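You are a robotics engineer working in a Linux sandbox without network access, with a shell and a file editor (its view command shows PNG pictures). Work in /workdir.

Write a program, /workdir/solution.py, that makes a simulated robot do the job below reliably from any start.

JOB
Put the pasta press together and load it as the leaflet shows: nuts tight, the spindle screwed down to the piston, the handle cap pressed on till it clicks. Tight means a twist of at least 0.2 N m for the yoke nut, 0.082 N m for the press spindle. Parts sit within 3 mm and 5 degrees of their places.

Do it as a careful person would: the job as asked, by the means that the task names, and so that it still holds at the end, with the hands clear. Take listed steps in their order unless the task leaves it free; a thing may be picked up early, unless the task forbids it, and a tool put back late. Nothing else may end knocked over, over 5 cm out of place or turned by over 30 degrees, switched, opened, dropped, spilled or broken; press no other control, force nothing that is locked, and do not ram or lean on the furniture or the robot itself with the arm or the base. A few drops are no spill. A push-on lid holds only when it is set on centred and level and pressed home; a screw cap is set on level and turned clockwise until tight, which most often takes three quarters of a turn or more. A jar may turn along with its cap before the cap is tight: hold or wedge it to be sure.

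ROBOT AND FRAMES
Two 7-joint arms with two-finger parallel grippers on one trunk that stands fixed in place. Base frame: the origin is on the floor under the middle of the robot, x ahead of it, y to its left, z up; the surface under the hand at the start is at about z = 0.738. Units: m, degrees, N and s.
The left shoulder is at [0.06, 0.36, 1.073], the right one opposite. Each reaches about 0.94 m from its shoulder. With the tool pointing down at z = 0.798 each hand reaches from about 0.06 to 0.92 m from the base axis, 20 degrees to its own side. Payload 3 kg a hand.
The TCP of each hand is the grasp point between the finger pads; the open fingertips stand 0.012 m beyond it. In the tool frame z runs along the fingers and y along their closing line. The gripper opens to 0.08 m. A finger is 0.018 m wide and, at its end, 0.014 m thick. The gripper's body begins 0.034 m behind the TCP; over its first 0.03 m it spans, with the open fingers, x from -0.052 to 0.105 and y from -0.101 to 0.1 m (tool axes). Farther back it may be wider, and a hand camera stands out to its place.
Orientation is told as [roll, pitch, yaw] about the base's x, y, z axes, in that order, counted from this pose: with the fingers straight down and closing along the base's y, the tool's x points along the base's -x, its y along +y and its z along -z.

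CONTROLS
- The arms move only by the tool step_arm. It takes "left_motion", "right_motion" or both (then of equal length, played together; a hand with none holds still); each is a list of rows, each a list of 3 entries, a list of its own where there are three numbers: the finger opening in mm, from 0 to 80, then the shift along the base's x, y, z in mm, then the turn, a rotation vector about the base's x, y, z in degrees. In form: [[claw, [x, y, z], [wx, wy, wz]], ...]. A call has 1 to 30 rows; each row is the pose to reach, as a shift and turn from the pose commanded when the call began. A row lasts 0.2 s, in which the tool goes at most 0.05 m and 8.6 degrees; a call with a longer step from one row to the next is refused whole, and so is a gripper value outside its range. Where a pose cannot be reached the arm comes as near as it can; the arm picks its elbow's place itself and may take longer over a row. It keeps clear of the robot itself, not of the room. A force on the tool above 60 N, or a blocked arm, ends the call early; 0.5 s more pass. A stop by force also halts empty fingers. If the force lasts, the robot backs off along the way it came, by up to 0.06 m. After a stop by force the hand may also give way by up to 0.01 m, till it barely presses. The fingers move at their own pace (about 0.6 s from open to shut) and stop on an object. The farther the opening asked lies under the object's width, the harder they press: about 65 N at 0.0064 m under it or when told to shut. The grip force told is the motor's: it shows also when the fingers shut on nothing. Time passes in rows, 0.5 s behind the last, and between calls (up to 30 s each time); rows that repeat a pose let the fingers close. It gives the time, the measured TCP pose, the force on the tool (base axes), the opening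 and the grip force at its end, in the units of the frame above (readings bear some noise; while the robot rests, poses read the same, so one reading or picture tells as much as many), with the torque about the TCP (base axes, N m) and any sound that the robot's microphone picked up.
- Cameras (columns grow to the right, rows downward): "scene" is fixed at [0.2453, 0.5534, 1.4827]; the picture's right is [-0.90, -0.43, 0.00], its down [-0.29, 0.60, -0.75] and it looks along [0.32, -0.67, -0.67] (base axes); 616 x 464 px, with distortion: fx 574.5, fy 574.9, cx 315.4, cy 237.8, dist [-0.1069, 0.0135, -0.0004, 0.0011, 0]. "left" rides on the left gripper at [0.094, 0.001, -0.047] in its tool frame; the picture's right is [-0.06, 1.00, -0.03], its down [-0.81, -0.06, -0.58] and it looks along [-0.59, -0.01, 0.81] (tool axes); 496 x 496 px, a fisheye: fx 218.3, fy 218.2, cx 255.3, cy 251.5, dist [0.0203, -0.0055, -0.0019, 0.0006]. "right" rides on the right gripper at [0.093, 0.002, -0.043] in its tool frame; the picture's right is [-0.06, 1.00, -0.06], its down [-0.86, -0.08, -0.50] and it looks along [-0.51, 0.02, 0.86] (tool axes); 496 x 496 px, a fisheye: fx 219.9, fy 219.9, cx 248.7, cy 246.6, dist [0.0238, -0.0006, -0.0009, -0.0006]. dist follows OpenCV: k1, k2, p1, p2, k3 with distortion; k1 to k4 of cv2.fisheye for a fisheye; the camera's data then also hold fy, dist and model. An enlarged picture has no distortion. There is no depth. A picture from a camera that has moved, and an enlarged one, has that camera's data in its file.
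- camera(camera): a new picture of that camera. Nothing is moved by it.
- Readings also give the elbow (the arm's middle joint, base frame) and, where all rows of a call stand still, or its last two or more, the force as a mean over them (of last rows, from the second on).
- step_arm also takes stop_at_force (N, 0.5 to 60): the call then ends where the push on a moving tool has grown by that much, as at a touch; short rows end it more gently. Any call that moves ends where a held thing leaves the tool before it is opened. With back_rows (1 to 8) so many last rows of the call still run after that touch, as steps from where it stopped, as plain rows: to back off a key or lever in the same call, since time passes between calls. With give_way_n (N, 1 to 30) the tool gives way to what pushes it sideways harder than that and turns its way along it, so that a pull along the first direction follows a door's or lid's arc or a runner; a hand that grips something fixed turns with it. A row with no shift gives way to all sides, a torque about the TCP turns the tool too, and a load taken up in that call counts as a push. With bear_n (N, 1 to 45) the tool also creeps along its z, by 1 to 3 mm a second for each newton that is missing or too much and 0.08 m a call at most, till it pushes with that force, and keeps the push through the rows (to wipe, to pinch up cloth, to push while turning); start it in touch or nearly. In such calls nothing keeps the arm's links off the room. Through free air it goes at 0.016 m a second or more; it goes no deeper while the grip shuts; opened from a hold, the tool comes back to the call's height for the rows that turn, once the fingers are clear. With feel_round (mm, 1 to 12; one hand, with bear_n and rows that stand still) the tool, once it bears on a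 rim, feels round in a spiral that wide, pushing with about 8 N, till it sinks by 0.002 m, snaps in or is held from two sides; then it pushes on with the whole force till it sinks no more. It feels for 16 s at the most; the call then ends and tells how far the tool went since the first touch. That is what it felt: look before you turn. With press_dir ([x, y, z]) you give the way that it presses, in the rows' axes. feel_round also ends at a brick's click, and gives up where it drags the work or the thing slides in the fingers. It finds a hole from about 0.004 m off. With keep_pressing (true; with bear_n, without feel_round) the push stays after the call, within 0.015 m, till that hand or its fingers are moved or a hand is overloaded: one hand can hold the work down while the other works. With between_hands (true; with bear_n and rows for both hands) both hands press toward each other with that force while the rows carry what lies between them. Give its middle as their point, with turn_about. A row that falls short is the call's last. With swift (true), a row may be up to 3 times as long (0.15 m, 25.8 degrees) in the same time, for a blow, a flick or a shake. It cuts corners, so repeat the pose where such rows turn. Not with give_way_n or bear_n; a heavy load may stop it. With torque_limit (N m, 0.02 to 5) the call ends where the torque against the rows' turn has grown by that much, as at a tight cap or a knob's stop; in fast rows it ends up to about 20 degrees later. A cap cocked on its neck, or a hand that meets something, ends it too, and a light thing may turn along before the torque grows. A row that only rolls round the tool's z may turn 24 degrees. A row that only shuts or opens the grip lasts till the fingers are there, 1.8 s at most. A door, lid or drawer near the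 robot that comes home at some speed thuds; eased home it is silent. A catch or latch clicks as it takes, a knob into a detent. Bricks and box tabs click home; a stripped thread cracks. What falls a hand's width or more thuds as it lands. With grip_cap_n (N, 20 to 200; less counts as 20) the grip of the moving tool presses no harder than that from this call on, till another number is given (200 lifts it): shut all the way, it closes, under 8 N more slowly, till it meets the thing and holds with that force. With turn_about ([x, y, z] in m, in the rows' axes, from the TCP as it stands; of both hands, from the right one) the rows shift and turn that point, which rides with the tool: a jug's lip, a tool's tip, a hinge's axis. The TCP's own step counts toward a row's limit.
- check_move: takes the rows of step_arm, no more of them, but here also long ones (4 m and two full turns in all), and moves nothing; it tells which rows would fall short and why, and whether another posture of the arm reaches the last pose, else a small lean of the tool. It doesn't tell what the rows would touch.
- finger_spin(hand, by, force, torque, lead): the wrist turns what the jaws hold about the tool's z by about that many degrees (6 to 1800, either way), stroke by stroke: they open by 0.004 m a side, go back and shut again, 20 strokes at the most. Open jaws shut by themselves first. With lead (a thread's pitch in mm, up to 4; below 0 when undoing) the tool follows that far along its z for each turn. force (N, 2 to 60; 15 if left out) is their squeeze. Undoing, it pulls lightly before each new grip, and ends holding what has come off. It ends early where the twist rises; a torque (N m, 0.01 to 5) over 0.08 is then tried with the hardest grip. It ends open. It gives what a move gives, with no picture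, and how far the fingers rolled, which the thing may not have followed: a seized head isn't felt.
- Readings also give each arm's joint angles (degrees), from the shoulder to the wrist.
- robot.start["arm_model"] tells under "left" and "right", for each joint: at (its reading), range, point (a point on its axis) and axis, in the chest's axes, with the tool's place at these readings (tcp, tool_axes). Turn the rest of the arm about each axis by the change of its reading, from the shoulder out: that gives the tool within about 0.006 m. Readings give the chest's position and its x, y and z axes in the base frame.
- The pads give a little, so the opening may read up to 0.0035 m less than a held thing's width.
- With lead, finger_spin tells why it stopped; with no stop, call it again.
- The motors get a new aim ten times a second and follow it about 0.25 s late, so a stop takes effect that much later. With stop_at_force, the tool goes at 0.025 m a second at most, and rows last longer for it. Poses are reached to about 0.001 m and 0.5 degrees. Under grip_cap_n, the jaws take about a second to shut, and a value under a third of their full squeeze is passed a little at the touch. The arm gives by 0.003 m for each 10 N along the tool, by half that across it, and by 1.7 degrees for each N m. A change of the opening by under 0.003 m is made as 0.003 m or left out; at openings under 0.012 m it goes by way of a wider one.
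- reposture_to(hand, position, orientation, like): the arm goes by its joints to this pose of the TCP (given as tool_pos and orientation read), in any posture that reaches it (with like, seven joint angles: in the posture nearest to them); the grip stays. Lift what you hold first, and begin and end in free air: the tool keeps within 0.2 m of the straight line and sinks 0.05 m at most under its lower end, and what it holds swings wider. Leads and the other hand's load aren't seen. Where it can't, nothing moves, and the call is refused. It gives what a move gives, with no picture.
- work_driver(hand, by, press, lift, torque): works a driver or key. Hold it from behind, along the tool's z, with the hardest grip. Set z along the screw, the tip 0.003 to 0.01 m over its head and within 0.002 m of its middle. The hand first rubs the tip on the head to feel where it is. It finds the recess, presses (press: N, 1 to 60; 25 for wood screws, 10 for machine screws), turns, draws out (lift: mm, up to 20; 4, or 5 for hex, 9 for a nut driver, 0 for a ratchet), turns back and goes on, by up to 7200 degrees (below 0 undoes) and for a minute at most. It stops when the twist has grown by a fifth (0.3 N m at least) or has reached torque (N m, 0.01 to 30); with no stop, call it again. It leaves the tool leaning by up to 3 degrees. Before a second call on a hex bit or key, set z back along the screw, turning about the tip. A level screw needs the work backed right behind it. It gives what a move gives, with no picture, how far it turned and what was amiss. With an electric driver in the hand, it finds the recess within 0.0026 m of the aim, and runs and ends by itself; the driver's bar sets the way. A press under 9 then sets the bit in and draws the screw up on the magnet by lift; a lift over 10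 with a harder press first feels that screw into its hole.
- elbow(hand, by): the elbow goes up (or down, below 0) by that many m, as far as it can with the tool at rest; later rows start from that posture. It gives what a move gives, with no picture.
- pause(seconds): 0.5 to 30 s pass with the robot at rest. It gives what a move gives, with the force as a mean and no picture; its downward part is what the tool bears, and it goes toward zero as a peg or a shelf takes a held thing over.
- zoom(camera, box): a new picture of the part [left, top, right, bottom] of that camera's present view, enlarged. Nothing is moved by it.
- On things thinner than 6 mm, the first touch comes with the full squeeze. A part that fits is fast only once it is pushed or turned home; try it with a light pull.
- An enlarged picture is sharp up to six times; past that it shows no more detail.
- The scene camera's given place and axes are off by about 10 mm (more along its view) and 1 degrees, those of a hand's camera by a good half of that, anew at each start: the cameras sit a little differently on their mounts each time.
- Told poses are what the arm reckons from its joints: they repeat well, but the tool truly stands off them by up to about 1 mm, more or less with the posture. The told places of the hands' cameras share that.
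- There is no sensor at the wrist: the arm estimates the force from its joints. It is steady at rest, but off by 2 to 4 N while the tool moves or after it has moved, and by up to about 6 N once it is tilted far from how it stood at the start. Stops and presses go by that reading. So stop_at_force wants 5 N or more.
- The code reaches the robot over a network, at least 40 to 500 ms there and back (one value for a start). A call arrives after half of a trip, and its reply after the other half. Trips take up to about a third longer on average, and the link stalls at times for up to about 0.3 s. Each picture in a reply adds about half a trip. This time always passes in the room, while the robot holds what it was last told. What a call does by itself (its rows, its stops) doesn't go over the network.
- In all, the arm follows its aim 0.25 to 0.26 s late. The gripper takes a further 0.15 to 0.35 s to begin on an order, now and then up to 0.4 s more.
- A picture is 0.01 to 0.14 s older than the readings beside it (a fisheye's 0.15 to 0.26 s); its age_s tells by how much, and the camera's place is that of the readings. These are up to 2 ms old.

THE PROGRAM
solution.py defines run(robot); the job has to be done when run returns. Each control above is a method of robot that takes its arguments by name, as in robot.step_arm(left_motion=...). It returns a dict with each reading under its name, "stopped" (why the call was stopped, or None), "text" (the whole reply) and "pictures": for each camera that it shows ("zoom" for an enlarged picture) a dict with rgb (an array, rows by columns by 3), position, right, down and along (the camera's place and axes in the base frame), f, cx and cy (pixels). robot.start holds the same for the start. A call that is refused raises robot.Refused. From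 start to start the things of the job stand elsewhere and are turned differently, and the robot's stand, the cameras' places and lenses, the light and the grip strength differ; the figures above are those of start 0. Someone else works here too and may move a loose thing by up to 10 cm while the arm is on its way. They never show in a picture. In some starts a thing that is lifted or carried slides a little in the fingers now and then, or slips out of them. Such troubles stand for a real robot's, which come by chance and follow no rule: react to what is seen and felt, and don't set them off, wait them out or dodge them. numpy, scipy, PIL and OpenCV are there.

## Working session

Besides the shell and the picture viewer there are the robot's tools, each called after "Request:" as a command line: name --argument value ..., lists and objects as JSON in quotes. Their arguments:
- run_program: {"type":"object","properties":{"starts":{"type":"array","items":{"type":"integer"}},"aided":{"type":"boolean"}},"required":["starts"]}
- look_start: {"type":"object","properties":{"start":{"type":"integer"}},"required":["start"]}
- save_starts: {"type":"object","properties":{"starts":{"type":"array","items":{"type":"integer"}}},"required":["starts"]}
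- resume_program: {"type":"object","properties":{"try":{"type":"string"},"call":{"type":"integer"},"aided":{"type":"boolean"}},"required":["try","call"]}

Start 0 reads:
clock: 0.0
left_tool_pos: [0.6038, 0.18, 1.1657]
left_orientation: [0.0, -0.1, 0.0]
left_contact_force: [0.0, 0.0, 0.0]
left_moment: [0.0, 0.0, 0.0]
left_opening: 0.0799
left_grip_force: 0.1
left_joint angles: [13.3, 1.8, 5.0, 102.4, -0.2, 75.8, 18.4]
left_elbow: [0.1481, 0.332, 1.386]
right_tool_pos: [0.525, -0.3831, 1.1544]
right_orientation: [0.0, 0.0, 0.0]
right_contact_force: [0.0, 0.0, 0.0]
right_moment: [0.0, 0.0, 0.0]
right_opening: 0.0799
right_grip_force: 0.1
right_joint angles: [-2.3, -17.0, -0.5, 124.6, -0.1, 72.4, -2.8]
right_elbow: [0.0468, -0.3599, 1.3991]
chest position: [0.0001, 0.0, 1.0731]
chest axes: [[1.0, 0.0, 0.0], [0.0, 1.0, 0.0], [0.0, 0.0, 1.0]]
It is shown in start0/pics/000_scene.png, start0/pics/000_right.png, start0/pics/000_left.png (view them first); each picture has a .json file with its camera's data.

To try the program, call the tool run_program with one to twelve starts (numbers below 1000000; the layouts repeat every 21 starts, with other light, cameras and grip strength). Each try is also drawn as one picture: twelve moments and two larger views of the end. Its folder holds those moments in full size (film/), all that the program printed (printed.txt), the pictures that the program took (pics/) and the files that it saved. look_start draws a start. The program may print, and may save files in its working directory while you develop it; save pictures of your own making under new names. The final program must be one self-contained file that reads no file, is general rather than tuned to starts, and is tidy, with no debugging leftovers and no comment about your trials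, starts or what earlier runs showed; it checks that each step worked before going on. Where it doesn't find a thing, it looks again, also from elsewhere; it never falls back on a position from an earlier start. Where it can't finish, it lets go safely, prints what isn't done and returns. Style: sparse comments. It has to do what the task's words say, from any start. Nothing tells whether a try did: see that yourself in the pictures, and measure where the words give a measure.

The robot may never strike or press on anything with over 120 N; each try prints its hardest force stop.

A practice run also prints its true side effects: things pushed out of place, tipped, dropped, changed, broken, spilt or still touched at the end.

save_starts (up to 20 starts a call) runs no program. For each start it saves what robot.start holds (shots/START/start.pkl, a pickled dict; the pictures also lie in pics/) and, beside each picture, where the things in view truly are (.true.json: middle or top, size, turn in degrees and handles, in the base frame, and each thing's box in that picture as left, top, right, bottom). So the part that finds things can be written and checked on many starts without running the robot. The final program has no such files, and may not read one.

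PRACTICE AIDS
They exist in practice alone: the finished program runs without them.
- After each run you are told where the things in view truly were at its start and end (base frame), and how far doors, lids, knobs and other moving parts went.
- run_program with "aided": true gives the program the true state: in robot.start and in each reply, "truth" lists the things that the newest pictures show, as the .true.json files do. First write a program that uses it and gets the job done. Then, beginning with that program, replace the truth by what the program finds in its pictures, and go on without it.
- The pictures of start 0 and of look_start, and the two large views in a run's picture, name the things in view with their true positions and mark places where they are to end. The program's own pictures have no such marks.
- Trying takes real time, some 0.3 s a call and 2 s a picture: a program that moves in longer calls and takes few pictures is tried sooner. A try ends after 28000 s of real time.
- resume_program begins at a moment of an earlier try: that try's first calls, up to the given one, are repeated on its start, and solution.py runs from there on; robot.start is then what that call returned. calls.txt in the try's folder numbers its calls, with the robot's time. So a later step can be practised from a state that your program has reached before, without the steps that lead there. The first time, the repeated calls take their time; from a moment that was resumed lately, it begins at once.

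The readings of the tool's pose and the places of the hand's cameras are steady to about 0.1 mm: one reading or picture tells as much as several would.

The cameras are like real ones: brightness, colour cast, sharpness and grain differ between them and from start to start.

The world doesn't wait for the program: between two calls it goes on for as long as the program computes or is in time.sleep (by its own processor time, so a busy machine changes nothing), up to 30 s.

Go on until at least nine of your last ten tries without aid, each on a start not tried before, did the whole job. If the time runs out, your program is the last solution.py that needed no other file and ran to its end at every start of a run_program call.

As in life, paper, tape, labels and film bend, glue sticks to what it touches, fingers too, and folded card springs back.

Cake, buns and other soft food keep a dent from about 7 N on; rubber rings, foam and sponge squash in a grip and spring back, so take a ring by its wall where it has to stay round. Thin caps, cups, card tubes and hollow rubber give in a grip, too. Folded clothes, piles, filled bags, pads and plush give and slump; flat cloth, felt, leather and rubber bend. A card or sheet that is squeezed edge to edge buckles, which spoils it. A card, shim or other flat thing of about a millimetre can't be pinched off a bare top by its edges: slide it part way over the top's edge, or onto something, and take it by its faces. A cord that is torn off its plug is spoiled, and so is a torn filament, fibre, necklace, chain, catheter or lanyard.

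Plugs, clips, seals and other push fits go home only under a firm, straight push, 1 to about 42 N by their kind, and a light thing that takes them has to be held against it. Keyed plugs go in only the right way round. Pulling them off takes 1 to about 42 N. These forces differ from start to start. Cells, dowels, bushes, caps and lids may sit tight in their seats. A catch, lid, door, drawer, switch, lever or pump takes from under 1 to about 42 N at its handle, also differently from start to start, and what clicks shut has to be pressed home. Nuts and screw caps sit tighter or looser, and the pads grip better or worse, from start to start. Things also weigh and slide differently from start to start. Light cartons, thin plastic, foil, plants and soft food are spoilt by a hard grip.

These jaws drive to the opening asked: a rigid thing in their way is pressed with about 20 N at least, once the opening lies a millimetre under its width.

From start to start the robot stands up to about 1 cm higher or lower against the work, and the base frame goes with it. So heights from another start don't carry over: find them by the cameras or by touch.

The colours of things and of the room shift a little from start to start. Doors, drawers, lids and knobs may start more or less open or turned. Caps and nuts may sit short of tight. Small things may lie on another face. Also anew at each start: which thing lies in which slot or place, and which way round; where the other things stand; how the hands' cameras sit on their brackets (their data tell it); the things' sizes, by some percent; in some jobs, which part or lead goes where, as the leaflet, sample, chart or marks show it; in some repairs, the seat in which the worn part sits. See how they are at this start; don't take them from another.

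```bash
cd /workdir && ls -laR . | head -50 && cat start0/pics/*.json
```

```text
.:
total 16
drwxr-xr-x  4 agent agent 4096 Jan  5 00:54 .
drwxr-xr-x 22 root  root  4096 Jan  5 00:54 ..
drwxr-xr-x  2 agent agent 4096 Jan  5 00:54 pics
drwxr-xr-x  3 agent agent 4096 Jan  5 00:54 start0

./pics:
total 8
drwxr-xr-x 2 agent agent 4096 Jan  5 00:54 .
drwxr-xr-x 4 agent agent 4096 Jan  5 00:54 ..

./start0:
total 12
drwxr-xr-x 3 agent agent 4096 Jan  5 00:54 .
drwxr-xr-x 4 agent agent 4096 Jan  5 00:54 ..
drwxr-xr-x 2 agent agent 4096 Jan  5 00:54 pics

./start0/pics:
total 1084
drwxr-xr-x 2 agent agent   4096 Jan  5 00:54 .
drwxr-xr-x 3 agent agent   4096 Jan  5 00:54 ..
-rw-r--r-- 1 agent agent    273 Jan  1  1970 000_left.json
-rw-r--r-- 1 agent agent 373524 Jan  1  1970 000_left.png
-rw-r--r-- 1 agent agent    276 Jan  1  1970 000_right.json
-rw-r--r-- 1 agent agent 311252 Jan  1  1970 000_right.png
-rw-r--r-- 1 agent agent    277 Jan  1  1970 000_scene.json
-rw-r--r-- 1 agent agent 401055 Jan  1  1970 000_scene.png
{"position": [0.509, 0.1812, 1.2119], "right": [0.057, 0.998, 0.0263], "down": [0.8092, -0.0616, 0.5843], "along": [0.5847, -0.0121, -0.8111], "f": 218.3, "cx": 255.3, "cy": 251.5, "fy": 218.2, "dist": [0.0203, -0.0055, -0.0019, 0.0006], "model": "fisheye", "age_s": 0.219}{"position": [0.4327, -0.3818, 1.1975], "right": [0.0554, 0.9968, 0.0572], "down": [0.862, -0.0767, 0.5011], "along": [0.5039, 0.0215, -0.8635], "f": 219.9, "cx": 248.7, "cy": 246.6, "fy": 219.9, "dist": [0.0238, -0.0006, -0.0009, -0.0006], "model": "fisheye", "age_s": 0.233}{"position": [0.2453, 0.5534, 1.4827], "right": [-0.9004, -0.435, 0.0], "down": [-0.2901, 0.6003, -0.7453], "along": [0.3242, -0.6711, -0.6667], "f": 574.5, "cx": 315.4, "cy": 237.8, "fy": 574.9, "dist": [-0.1069, 0.0135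, -0.0004, 0.0011, 0], "model": "radial", "age_s": 0.082}
```

View /workdir/start0/pics/000_scene.png

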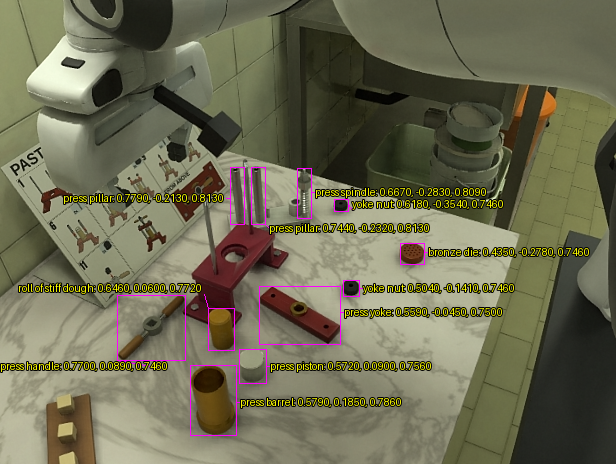

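View /workdir/start0/pics/000_right.png

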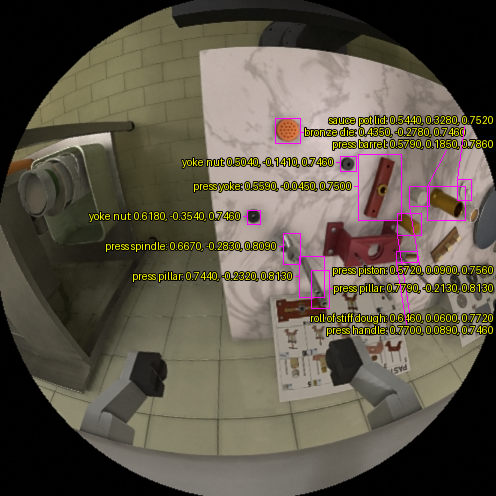

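View /workdir/start0/pics/000_left.png

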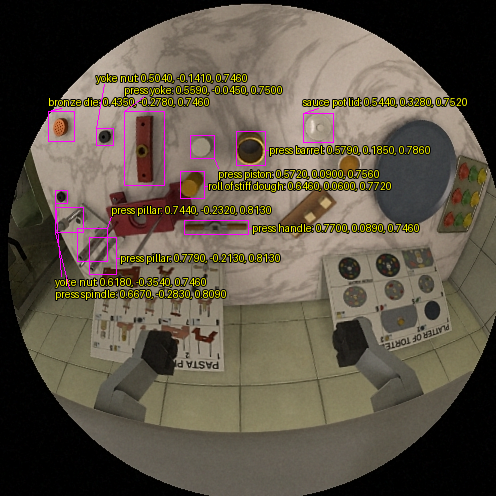

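Request:
save_starts --starts '[0,1,2,3,4,5,6,7,8,9,10,11,12,13,14,15,16,17,18,19]'

```text
shots/0: start.pkl, pics/000_scene.true.json, pics/000_right.true.json, pics/000_left.true.json
shots/1: start.pkl, pics/000_scene.true.json, pics/000_right.true.json, pics/000_left.true.json
shots/2: start.pkl, pics/000_scene.true.json, pics/000_right.true.json, pics/000_left.true.json
shots/3: start.pkl, pics/000_scene.true.json, pics/000_right.true.json, pics/000_left.true.json
shots/4: start.pkl, pics/000_scene.true.json, pics/000_right.true.json, pics/000_left.true.json
shots/5: start.pkl, pics/000_scene.true.json, pics/000_right.true.json, pics/000_left.true.json
shots/6: start.pkl, pics/000_scene.true.json, pics/000_right.true.json, pics/000_left.true.json
shots/7: start.pkl, pics/000_scene.true.json, pics/000_right.true.json, pics/000_left.true.json
shots/8: start.pkl, pics/000_scene.true.json, pics/000_right.true.json, pics/000_left.true.json
shots/9: start.pkl, pics/000_scene.true.json, pics/000_right.true.json, pics/000_left.true.json
shots/10: start.pkl, pics/000_scene.true.json, pics/000_right.true.json, pics/000_left.true.json
shots/11: start.pkl, pics/000_scene.true.json, pics/000_right.true.json, pics/000_left.true.json
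shots/12: start.pkl, pics/000_scene.true.json, pics/000_right.true.json, pics/000_left.true.json
shots/13: start.pkl, pics/000_scene.true.json, pics/000_right.true.json, pics/000_left.true.json
shots/14: start.pkl, pics/000_scene.true.json, pics/000_right.true.json, pics/000_left.true.json
shots/15: start.pkl, pics/000_scene.true.json, pics/000_right.true.json, pics/000_left.true.json
shots/16: start.pkl, pics/000_scene.true.json, pics/000_right.true.json, pics/000_left.true.json
shots/17: start.pkl, pics/000_scene.true.json, pics/000_right.true.json, pics/000_left.true.json
shots/18: start.pkl, pics/000_scene.true.json, pics/000_right.true.json, pics/000_left.true.json
shots/19: start.pkl, pics/000_scene.true.json, pics/000_right.true.json, pics/000_left.true.json
```

```bash
cd /workdir && nproc && free -g && python3 -c "import cv2, numpy, scipy; print(cv2.__version__, numpy.__version__, scipy.__version__)"; python3 --version; pip list 2>/dev/null | head -50
```

```text
2
               total        used        free      shared  buff/cache   available
Mem:               3           0           3           0           0           3
Swap:              0           0           0
4.12.0 2.3.5 1.16.1
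Python 3.13.15
```

```bash
cd /workdir && ls -R shots/0 && cat shots/0/pics/000_scene.true.json && echo && cat shots/0/pics/000_left.true.json && python3 -c "
import pickle
d=pickle.load(open('shots/0/start.pkl','rb'))
for k,v in d.items():
    if k!='pictures': print(k,v)
for k,v in d['pictures'].items():
    print(k,{a:(b if a!='rgb' else b.shape) for a,b in v.items()})
"
```

```text
shots/0:
pics
start.pkl

shots/0/pics:
000_left.json
000_left.png
000_left.true.json
000_right.json
000_right.png
000_right.true.json
000_scene.json
000_scene.png
000_scene.true.json
{"time_s": 0.0, "things": [{"name": "bronze die", "centre": [0.435, -0.278, 0.746], "size": [0.046, 0.046, 0.015], "yaw": -30.0, "tilt": 0, "foot_top_z": [0.738, 0.753], "box": [400, 243, 424, 264]}, {"name": "press barrel", "centre": [0.579, 0.185, 0.786], "size": [0.056, 0.056, 0.096], "yaw": -174.0, "tilt": 0, "foot_top_z": [0.738, 0.834], "box": [190, 365, 236, 435]}, {"name": "roll of stiff dough", "centre": [0.646, 0.06, 0.772], "size": [0.037, 0.037, 0.067], "yaw": -68.0, "tilt": 0, "foot_top_z": [0.738, 0.805], "box": [208, 308, 234, 350]}, {"name": "press piston", "centre": [0.572, 0.09, 0.756], "size": [0.04, 0.04, 0.037], "yaw": 117.0, "tilt": 0, "foot_top_z": [0.738, 0.774], "box": [239, 349, 266, 383]}, {"name": "press pillar", "centre": [0.779, -0.213, 0.813], "size": [0.017, 0.017, 0.127], "yaw": 164.0, "tilt": 0, "foot_top_z": [0.749, 0.877], "box": [230, 167, 244, 224]}, {"name": "press pillar", "centre": [0.744, -0.232, 0.813], "size": [0.017, 0.017, 0.127], "yaw": -150.0, "tilt": 0, "foot_top_z": [0.749, 0.877], "box": [251, 167, 265, 224]}, {"name": "press yoke", "centre": [0.559, -0.045, 0.75], "size": [0.15, 0.035, 0.025], "yaw": 168.0, "tilt": 0, "foot_top_z": [0.738, 0.763], "box": [259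, 286, 340, 344]}, {"name": "press handle", "centre": [0.77, 0.089, 0.746], "size": [0.154, 0.024, 0.015], "yaw": -94.0, "tilt": 0, "foot_top_z": [0.738, 0.753], "box": [117, 295, 185, 360]}, {"name": "yoke nut", "centre": [0.618, -0.354, 0.746], "size": [0.029, 0.029, 0.015], "yaw": -31.0, "tilt": 0, "foot_top_z": [0.738, 0.753], "box": [334, 199, 348, 211]}, {"name": "yoke nut", "centre": [0.504, -0.141, 0.746], "size": [0.029, 0.029, 0.015], "yaw": 124.0, "tilt": 0, "foot_top_z": [0.738, 0.753], "box": [343, 280, 359, 296]}, {"name": "press spindle", "centre": [0.667, -0.283, 0.809], "size": [0.027, 0.027, 0.118], "yaw": -27.0, "tilt": 0, "foot_top_z": [0.749, 0.868], "box": [297, 168, 311, 218]}, {"name": "sauce pot lid", "centre": [0.544, 0.328, 0.752], "size": [0.056, 0.056, 0.028], "yaw": -34.0, "tilt": 0, "foot_top_z": [0.738, 0.766]}]}
{"time_s": 0.0, "things": [{"name": "bronze die", "centre": [0.435, -0.278, 0.746], "size": [0.046, 0.046, 0.015], "yaw": -30.0, "tilt": 0, "foot_top_z": [0.738, 0.753], "box": [48, 111, 74, 141]}, {"name": "press barrel", "centre": [0.579, 0.185, 0.786], "size": [0.056, 0.056, 0.096], "yaw": -174.0, "tilt": 0, "foot_top_z": [0.738, 0.834], "box": [236, 131, 265, 165]}, {"name": "roll of stiff dough", "centre": [0.646, 0.06, 0.772], "size": [0.037, 0.037, 0.067], "yaw": -68.0, "tilt": 0, "foot_top_z": [0.738, 0.805], "box": [180, 171, 204, 198]}, {"name": "press piston", "centre": [0.572, 0.09, 0.756], "size": [0.04, 0.04, 0.037], "yaw": 117.0, "tilt": 0, "foot_top_z": [0.738, 0.774], "box": [190, 135, 214, 158]}, {"name": "press pillar", "centre": [0.779, -0.213, 0.813], "size": [0.017, 0.017, 0.127], "yaw": 164.0, "tilt": 0, "foot_top_z": [0.749, 0.877], "box": [89, 237, 116, 274]}, {"name": "press pillar", "centre": [0.744, -0.232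, 0.813], "size": [0.017, 0.017, 0.127], "yaw": -150.0, "tilt": 0, "foot_top_z": [0.749, 0.877], "box": [77, 228, 107, 261]}, {"name": "press yoke", "centre": [0.559, -0.045, 0.75], "size": [0.15, 0.035, 0.025], "yaw": 168.0, "tilt": 0, "foot_top_z": [0.738, 0.763], "box": [124, 111, 164, 185]}, {"name": "press handle", "centre": [0.77, 0.089, 0.746], "size": [0.154, 0.024, 0.015], "yaw": -94.0, "tilt": 0, "foot_top_z": [0.738, 0.753], "box": [184, 220, 248, 234]}, {"name": "yoke nut", "centre": [0.618, -0.354, 0.746], "size": [0.029, 0.029, 0.015], "yaw": -31.0, "tilt": 0, "foot_top_z": [0.738, 0.753], "box": [55, 190, 67, 203]}, {"name": "yoke nut", "centre": [0.504, -0.141, 0.746], "size": [0.029, 0.029, 0.015], "yaw": 124.0, "tilt": 0, "foot_top_z": [0.738, 0.753], "box": [96, 128, 113, 145]}, {"name": "press spindle", "centre": [0.667, -0.283, 0.809], "size": [0.027, 0.027, 0.118], "yaw": -27.0, "tilt": 0, "foot_top_z": [0.749, 0.868], "box": [55, 207, 83, 232]}, {"name": "sauce pot lid", "centre": [0.544, 0.328, 0.752], "size": [0.056, 0.056, 0.028], "yaw": -34.0, "tilt": 0, "foot_top_z": [0.738, 0.766], "box": [303, 113, 333, 142]}]}stopped None
text clock: 0.0
left_tool_pos: [0.6038, 0.18, 1.1657]
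left_orientation: [0.0, -0.1, 0.0]
left_contact_force: [0.0, 0.0, 0.0]
left_moment: [0.0, 0.0, 0.0]
left_opening: 0.0799
left_grip_force: 0.1
left_joint angles: [13.3, 1.8, 5.0, 102.4, -0.2, 75.8, 18.4]
left_elbow: [0.1481, 0.332, 1.386]
right_tool_pos: [0.525, -0.3831, 1.1544]
right_orientation: [0.0, 0.0, 0.0]
right_contact_force: [0.0, 0.0, 0.0]
right_moment: [0.0, 0.0, 0.0]
right_opening: 0.0799
right_grip_force: 0.1
right_joint angles: [-2.3, -17.0, -0.5, 124.6, -0.1, 72.4, -2.8]
right_elbow: [0.0468, -0.3599, 1.3991]
chest position: [0.0001, 0.0, 1.0731]
chest axes: [[1.0, 0.0, 0.0], [0.0, 1.0, 0.0], [0.0, 0.0, 1.0]]
clock 0.0
left_tool_pos [0.6038, 0.18, 1.1657]
left_orientation [0.0, -0.1, 0.0]
left_contact_force [0.0, 0.0, 0.0]
left_moment [0.0, 0.0, 0.0]
left_opening 0.0799
left_grip_force 0.1
left_joint angles [13.3, 1.8, 5.0, 102.4, -0.2, 75.8, 18.4]
left_elbow [0.1481, 0.332, 1.386]
right_tool_pos [0.525, -0.3831, 1.1544]
right_orientation [0.0, 0.0, 0.0]
right_contact_force [0.0, 0.0, 0.0]
right_moment [0.0, 0.0, 0.0]
right_opening 0.0799
right_grip_force 0.1
right_joint angles [-2.3, -17.0, -0.5, 124.6, -0.1, 72.4, -2.8]
right_elbow [0.0468, -0.3599, 1.3991]
chest position [0.0001, 0.0, 1.0731]
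chest axes [[1.0, 0.0, 0.0], [0.0, 1.0, 0.0], [0.0, 0.0, 1.0]]
arm_model {'left': {'at': [13.32, 1.75, 5.04, 102.37, -0.17, 75.81, 18.39], 'range': [[-164.0, 164.0], [-99.0, 99.0], [-164.0, 164.0], [6.0, 174.0], [-164.0, 164.0], [-33.0, 179.0], [-209.0, 119.0]], 'point': [[0.06, 0.36, 0.0], [0.06, 0.36, 0.0], [0.0694, 0.3578, 0.3159], [0.1477, 0.3318, 0.3133], [0.5202, 0.2081, 0.2997], [0.5202, 0.2081, 0.2997], [0.6038, 0.1803, 0.1928]], 'axis': [[0.0, 0.0, -1.0], [0.2305, 0.9731, 0.0], [-0.0298, 0.0071, -0.9995], [0.3151, 0.9491, -0.0027], [-0.9202, 0.3062, 0.244], [0.3157, 0.9488, 0.0001], [-0.0011, 0.0002, 1.0]], 'slides': [False, False, False, False, False, False, False], 'tcp': [0.6039, 0.1802, 0.0928], 'tool_axes': [[-1.0, 0.0002, -0.0011], [0.0002, 1.0, -0.0002], [0.0011, -0.0002, -1.0]]}, 'right': {'at': [-2.33, -16.98, -0.48, 124.65, -0.14, 72.35, -2.76], 'range': [[-164.0, 164.0], [-99.0, 99.0], [-164.0, 164.0], [6.0, 174.0], [-164.0, 164.0], [-33.0, 179.0], [-209.0, 119.0]], 'point': [[0.06, -0.36, 0.0], [0.06, -0.36, 0.0], [-0.0322, -0.3563, 0.3022], [0.0466, -0.3601, 0.3263], [0.4371, -0.3791, 0.2884], [0.4371, -0.3791, 0.2884], [0.5249, -0.3833, 0.1814]], 'axis': [[0.0, 0.0, 1.0], [0.0406, 0.9992, 0.0], [-0.2918, 0.0119, 0.9564], [0.0486, 0.9988, 0.0025], [0.9518, -0.0456, -0.3035], [0.0479, 0.9989, 0.0001], [-0.0003, 0.0001, -1.0]], 'slides': [False, False, False, False, False, False, False], 'tcp': [0.5249, -0.3832, 0.0814], 'tool_axes': [[-1.0, -0.0003, 0.0003], [-0.0003, 1.0, 0.0001], [-0.0003, 0.0001, -1.0]]}}
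scene {'position': array([0.2453, 0.5534, 1.4827]), 'right': array([-0.9004, -0.435 ,  0.    ]), 'down': array([-0.2901,  0.6003, -0.7453]), 'along': array([ 0.3242, -0.6711, -0.6667]), 'f': 574.5, 'cx': 315.4, 'cy': 237.8, 'fy': 574.9, 'dist': array([-0.1069,  0.0135, -0.0004,  0.0011,  0.    ]), 'model': 'radial', 'age_s': 0.082, 'rgb': (464, 616, 3)}
right {'position': array([ 0.4327, -0.3818,  1.1975]), 'right': array([0.0554, 0.9968, 0.0572]), 'down': array([ 0.862 , -0.0767,  0.5011]), 'along': array([ 0.5039,  0.0215, -0.8635]), 'f': 219.9, 'cx': 248.7, 'cy': 246.6, 'fy': 219.9, 'dist': array([ 0.0238, -0.0006, -0.0009, -0.0006]), 'model': 'fisheye', 'age_s': 0.233, 'rgb': (496, 496, 3)}
left {'position': array([0.509 , 0.1812, 1.2119]), 'right': array([0.057 , 0.998 , 0.0263]), 'down': array([ 0.8092, -0.0616,  0.5843]), 'along': array([ 0.5847, -0.0121, -0.8111]), 'f': 218.3, 'cx': 255.3, 'cy': 251.5, 'fy': 218.2, 'dist': array([ 0.0203, -0.0055, -0.0019,  0.0006]), 'model': 'fisheye', 'age_s': 0.219, 'rgb': (496, 496, 3)}
```

Request:
save_starts --starts '[20,21,22,23,24,25,26,27,28,29,30,31,32,33,34,35,36,37,38,39]'

```text
shots/20: start.pkl, pics/000_scene.true.json, pics/000_right.true.json, pics/000_left.true.json
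shots/21: start.pkl, pics/000_scene.true.json, pics/000_right.true.json, pics/000_left.true.json
shots/22: start.pkl, pics/000_scene.true.json, pics/000_right.true.json, pics/000_left.true.json
shots/23: start.pkl, pics/000_scene.true.json, pics/000_right.true.json, pics/000_left.true.json
shots/24: start.pkl, pics/000_scene.true.json, pics/000_right.true.json, pics/000_left.true.json
shots/25: start.pkl, pics/000_scene.true.json, pics/000_right.true.json, pics/000_left.true.json
shots/26: start.pkl, pics/000_scene.true.json, pics/000_right.true.json, pics/000_left.true.json
shots/27: start.pkl, pics/000_scene.true.json, pics/000_right.true.json, pics/000_left.true.json
shots/28: start.pkl, pics/000_scene.true.json, pics/000_right.true.json, pics/000_left.true.json
shots/29: start.pkl, pics/000_scene.true.json, pics/000_right.true.json, pics/000_left.true.json
shots/30: start.pkl, pics/000_scene.true.json, pics/000_right.true.json, pics/000_left.true.json
shots/31: start.pkl, pics/000_scene.true.json, pics/000_right.true.json, pics/000_left.true.json
shots/32: start.pkl, pics/000_scene.true.json, pics/000_right.true.json, pics/000_left.true.json
shots/33: start.pkl, pics/000_scene.true.json, pics/000_right.true.json, pics/000_left.true.json
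shots/34: start.pkl, pics/000_scene.true.json, pics/000_right.true.json, pics/000_left.true.json
shots/35: start.pkl, pics/000_scene.true.json, pics/000_right.true.json, pics/000_left.true.json
shots/36: start.pkl, pics/000_scene.true.json, pics/000_right.true.json, pics/000_left.true.json
shots/37: start.pkl, pics/000_scene.true.json, pics/000_right.true.json, pics/000_left.true.json
shots/38: start.pkl, pics/000_scene.true.json, pics/000_right.true.json, pics/000_left.true.json
shots/39: start.pkl, pics/000_scene.true.json, pics/000_right.true.json, pics/000_left.true.json
```

```bash
cd /workdir && mkdir -p tmp && cat > tmp/mont.py <<'E'
import pickle, numpy as np, cv2
for g in range(4):
    ims=[]
    for s in range(g*6,g*6+6):
        d=pickle.load(open(f'shots/{s}/start.pkl','rb'))
        im=d['pictures']['scene']['rgb'].copy()
        cv2.putText(im,str(s),(10,30),0,1,(255,255,0),2)
        ims.append(im)
    m=np.vstack([np.hstack(ims[:3]),np.hstack(ims[3:])])
    cv2.imwrite(f'tmp/m{g}.png',m[...,::-1])
E
python3 tmp/mont.py
python3 - <<'E'
import json,glob
for s in range(0,24):
    th={}
    L=[]
    for c in ['scene','left','right']:
        for t in json.load(open(f'/workdir/shots/{s}/pics/000_{c}.true.json'))['things']:
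            th[(t['name'],tuple(t['centre']))]=t
    print(s, '; '.join(f"{t['name'].split()[-1]} {t['centre'][0]:.2f},{t['centre'][1]:.2f}"+(f" T{t['tilt']}" if t['tilt'] else '') for t in th.values()))
E
```

```text
0 die 0.43,-0.28; barrel 0.58,0.18; dough 0.65,0.06; piston 0.57,0.09; pillar 0.78,-0.21; pillar 0.74,-0.23; yoke 0.56,-0.04; handle 0.77,0.09; nut 0.62,-0.35; nut 0.50,-0.14; spindle 0.67,-0.28; lid 0.54,0.33
1 die 0.50,-0.27; barrel 0.91,0.11; dough 0.67,0.14; piston 0.75,0.02; pillar 0.74,-0.25; pillar 0.75,-0.29; yoke 0.51,-0.13; handle 0.60,-0.36; nut 0.56,0.11; nut 0.60,-0.46; spindle 0.71,-0.33; cap 0.52,-0.32
2 die 0.88,-0.14; barrel 0.66,-0.00; dough 0.77,0.29; piston 0.56,0.25; pillar 0.75,-0.13; pillar 0.77,-0.19; yoke 0.82,0.19; handle 0.84,0.04; nut 0.59,-0.03; nut 0.58,-0.11; spindle 0.82,-0.21; cap 0.48,0.08; lid 0.61,0.40
3 die 0.62,-0.18; barrel 0.66,0.22; dough 0.81,-0.02; piston 0.42,0.11; pillar 0.73,-0.27; pillar 0.71,-0.32; yoke 0.79,0.15; handle 0.69,-0.04; nut 0.76,-0.17; nut 0.51,0.05; spindle 0.71,-0.37; cap 0.53,-0.11; lid 0.63,0.34; cube 0.74,0.31; board 0.72,-0.31
4 die 0.56,-0.15; barrel 0.64,-0.23; dough 0.67,0.12; piston 0.58,-0.09; pillar 0.82,-0.20; pillar 0.84,-0.28; yoke 0.72,-0.35; handle 0.82,0.14; nut 0.47,-0.34; nut 0.88,-0.39; spindle 0.80,-0.32; cap 0.61,0.13
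5 die 0.56,0.15; barrel 0.63,0.24; dough 0.71,0.26; piston 0.85,0.40; pillar 0.75,-0.06; pillar 0.76,-0.09; yoke 0.78,0.17; handle 0.57,-0.03; nut 0.84,0.04; nut 0.84,-0.17; spindle 0.77,-0.14; cap 0.65,-0.24; board 0.76,-0.11; lid 0.55,0.44; cube 0.67,0.42; pot 0.54,0.53
6 die 0.55,0.33; barrel 0.52,0.22; dough 0.39,0.38; piston 0.66,0.35; pillar 0.68,-0.05; pillar 0.67,-0.09; yoke 0.54,-0.12; handle 0.75,0.34; nut 0.53,0.14; nut 0.73,0.10; spindle 0.68,-0.16; lid 0.55,0.49; cube 0.70,0.47; cube 0.68,0.52; board 0.68,0.52; cube 0.67,0.56
7 die 0.81,-0.35; barrel 0.58,0.14; dough 0.56,0.29; piston 0.62,0.04; pillar 0.76,-0.28; pillar 0.72,-0.29; yoke 0.58,-0.33; handle 0.78,-0.04; nut 0.60,-0.11; nut 0.46,-0.14; spindle 0.69,-0.35; cap 0.52,-0.09; board 0.73,-0.31
8 die 0.60,-0.20; barrel 0.70,0.08; dough 0.54,0.05; piston 0.79,0.01; pillar 0.81,-0.23; pillar 0.78,-0.29; yoke 0.82,0.25; handle 0.83,-0.15; nut 0.63,-0.28; nut 0.62,-0.04; spindle 0.78,-0.36; cap 0.60,-0.36; cube 0.62,0.25; cube 0.65,0.29; cube 0.60,0.21; pot 0.53,0.32
9 die 0.67,0.24; barrel 0.73,0.14; dough 0.73,0.02; piston 0.72,0.26; pillar 0.76,-0.07; pillar 0.78,-0.14; yoke 0.74,0.39; handle 0.56,0.04; nut 0.45,0.27; nut 0.69,-0.13; spindle 0.80,-0.17; cap 0.47,-0.10; lid 0.52,0.47; pot 0.45,0.52
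10 die 0.57,0.17; barrel 0.48,0.04; dough 0.69,0.12; piston 0.67,0.21; pillar 0.70,-0.25; pillar 0.74,-0.32; yoke 0.80,0.17; handle 0.74,-0.08; nut 0.78,-0.41; nut 0.62,-0.09; spindle 0.72,-0.38; cap 0.53,-0.21; pot 0.60,0.41; lid 0.62,0.32; cube 0.74,0.37; cube 0.77,0.33
11 die 0.79,0.24; barrel 0.80,0.52; dough 0.62,0.42; piston 0.73,0.44; pillar 0.83,0.12; pillar 0.78,0.07; yoke 0.60,0.15; handle 0.48,0.45; nut 0.63,0.27; nut 0.56,0.32; spindle 0.75,0.03; cap 0.47,0.12
12 die 0.54,-0.10; barrel 0.82,0.30; dough 0.63,0.14; piston 0.60,0.37; pillar 0.89,0.07; pillar 0.87,0.01; yoke 0.59,0.00; handle 0.80,0.52; nut 0.48,0.33; nut 0.60,0.23; spindle 0.88,-0.04; cap 0.67,0.20; lid 0.53,0.52; cube 0.65,0.54; pot 0.56,0.63; cube 0.65,0.59
13 die 0.69,0.24; barrel 0.85,0.46; dough 0.85,0.27; piston 0.76,0.03; pillar 0.81,-0.03; pillar 0.81,-0.12; yoke 0.64,0.35; handle 0.56,-0.05; nut 0.63,0.15; nut 0.83,0.16; spindle 0.82,-0.15; cap 0.56,0.23
14 die 0.54,-0.01; barrel 0.47,0.24; dough 0.55,0.14; piston 0.41,0.13; pillar 0.73,-0.16; pillar 0.69,-0.23; yoke 0.73,0.21; handle 0.64,-0.22; nut 0.43,-0.14; spindle 0.69,-0.28; cap 0.84,-0.21; lid 0.66,0.41; pot 0.59,0.48; cube 0.79,0.35; cube 0.78,0.40; cube 0.77,0.45
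15 die 0.51,-0.16; barrel 0.50,0.02; dough 0.61,0.34; piston 0.61,0.24; pillar 0.71,-0.05; pillar 0.71,-0.15; yoke 0.58,-0.11; handle 0.47,0.19; nut 0.84,0.03; nut 0.87,-0.03; spindle 0.73,-0.18; cap 0.80,0.19; board 0.72,-0.13
16 die 0.54,-0.09; barrel 0.83,-0.18; dough 0.64,0.02; piston 0.54,0.09; pillar 0.79,-0.35; pillar 0.79,-0.39; yoke 0.77,0.05; handle 0.46,-0.29; nut 0.83,-0.24; nut 0.62,-0.15; spindle 0.80,-0.47; cap 0.57,-0.30
17 die 0.48,-0.31; barrel 0.84,-0.07; dough 0.52,0.09; piston 0.55,0.24; pillar 0.71,-0.18; pillar 0.70,-0.23; yoke 0.77,0.17; handle 0.52,-0.18; nut 0.60,0.12; nut 0.86,-0.29; spindle 0.71,-0.29; cap 0.52,0.03; lid 0.63,0.34; cube 0.73,0.29; cube 0.74,0.34; board 0.74,0.34
18 die 0.66,-0.15; barrel 0.57,0.36; dough 0.83,0.17; piston 0.69,0.12; pillar 0.83,-0.01; pillar 0.84,-0.07; yoke 0.56,0.05; handle 0.81,0.34; nut 0.61,0.26; nut 0.67,-0.01; spindle 0.87,-0.11; cap 0.75,-0.20
19 die 0.76,0.40; barrel 0.46,0.03; dough 0.62,0.22; piston 0.61,0.30; pillar 0.71,-0.15; pillar 0.71,-0.21; yoke 0.46,-0.20; handle 0.40,0.18; nut 0.74,0.05; nut 0.56,-0.02; spindle 0.69,-0.24; cap 0.54,0.06; cube 0.65,0.45; cube 0.62,0.49; board 0.70,-0.19; cube 0.67,0.41
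20 die 0.56,-0.35; barrel 0.80,-0.18; dough 0.82,-0.09; piston 0.59,-0.05; pillar 0.79,-0.26; pillar 0.79,-0.30; yoke 0.47,-0.34; handle 0.86,0.05; nut 0.52,-0.17; nut 0.64,-0.41; spindle 0.77,-0.38; cap 0.73,-0.02; lid 0.68,0.14; cube 0.82,0.14
21 die 0.43,-0.28; barrel 0.58,0.18; dough 0.65,0.06; piston 0.57,0.09; pillar 0.78,-0.21; pillar 0.74,-0.23; yoke 0.56,-0.04; handle 0.77,0.09; nut 0.62,-0.35; nut 0.50,-0.14; spindle 0.67,-0.28; board 0.73,-0.25; cube 0.78,0.28; cube 0.75,0.32; cube 0.71,0.35; board 0.75,0.32
22 die 0.50,-0.27; barrel 0.91,0.11; dough 0.67,0.14; piston 0.75,0.02; pillar 0.74,-0.25; pillar 0.75,-0.29; yoke 0.51,-0.13; handle 0.60,-0.36; nut 0.56,0.11; nut 0.60,-0.46; spindle 0.71,-0.33; cap 0.52,-0.32
23 die 0.88,-0.14; barrel 0.66,-0.00; dough 0.77,0.29; piston 0.56,0.25; pillar 0.75,-0.13; pillar 0.77,-0.19; yoke 0.82,0.19; handle 0.84,0.04; nut 0.59,-0.03; nut 0.58,-0.11; spindle 0.82,-0.21; cap 0.48,0.08; lid 0.61,0.40; cube 0.70,0.43; cube 0.67,0.47; pot 0.53,0.47
```

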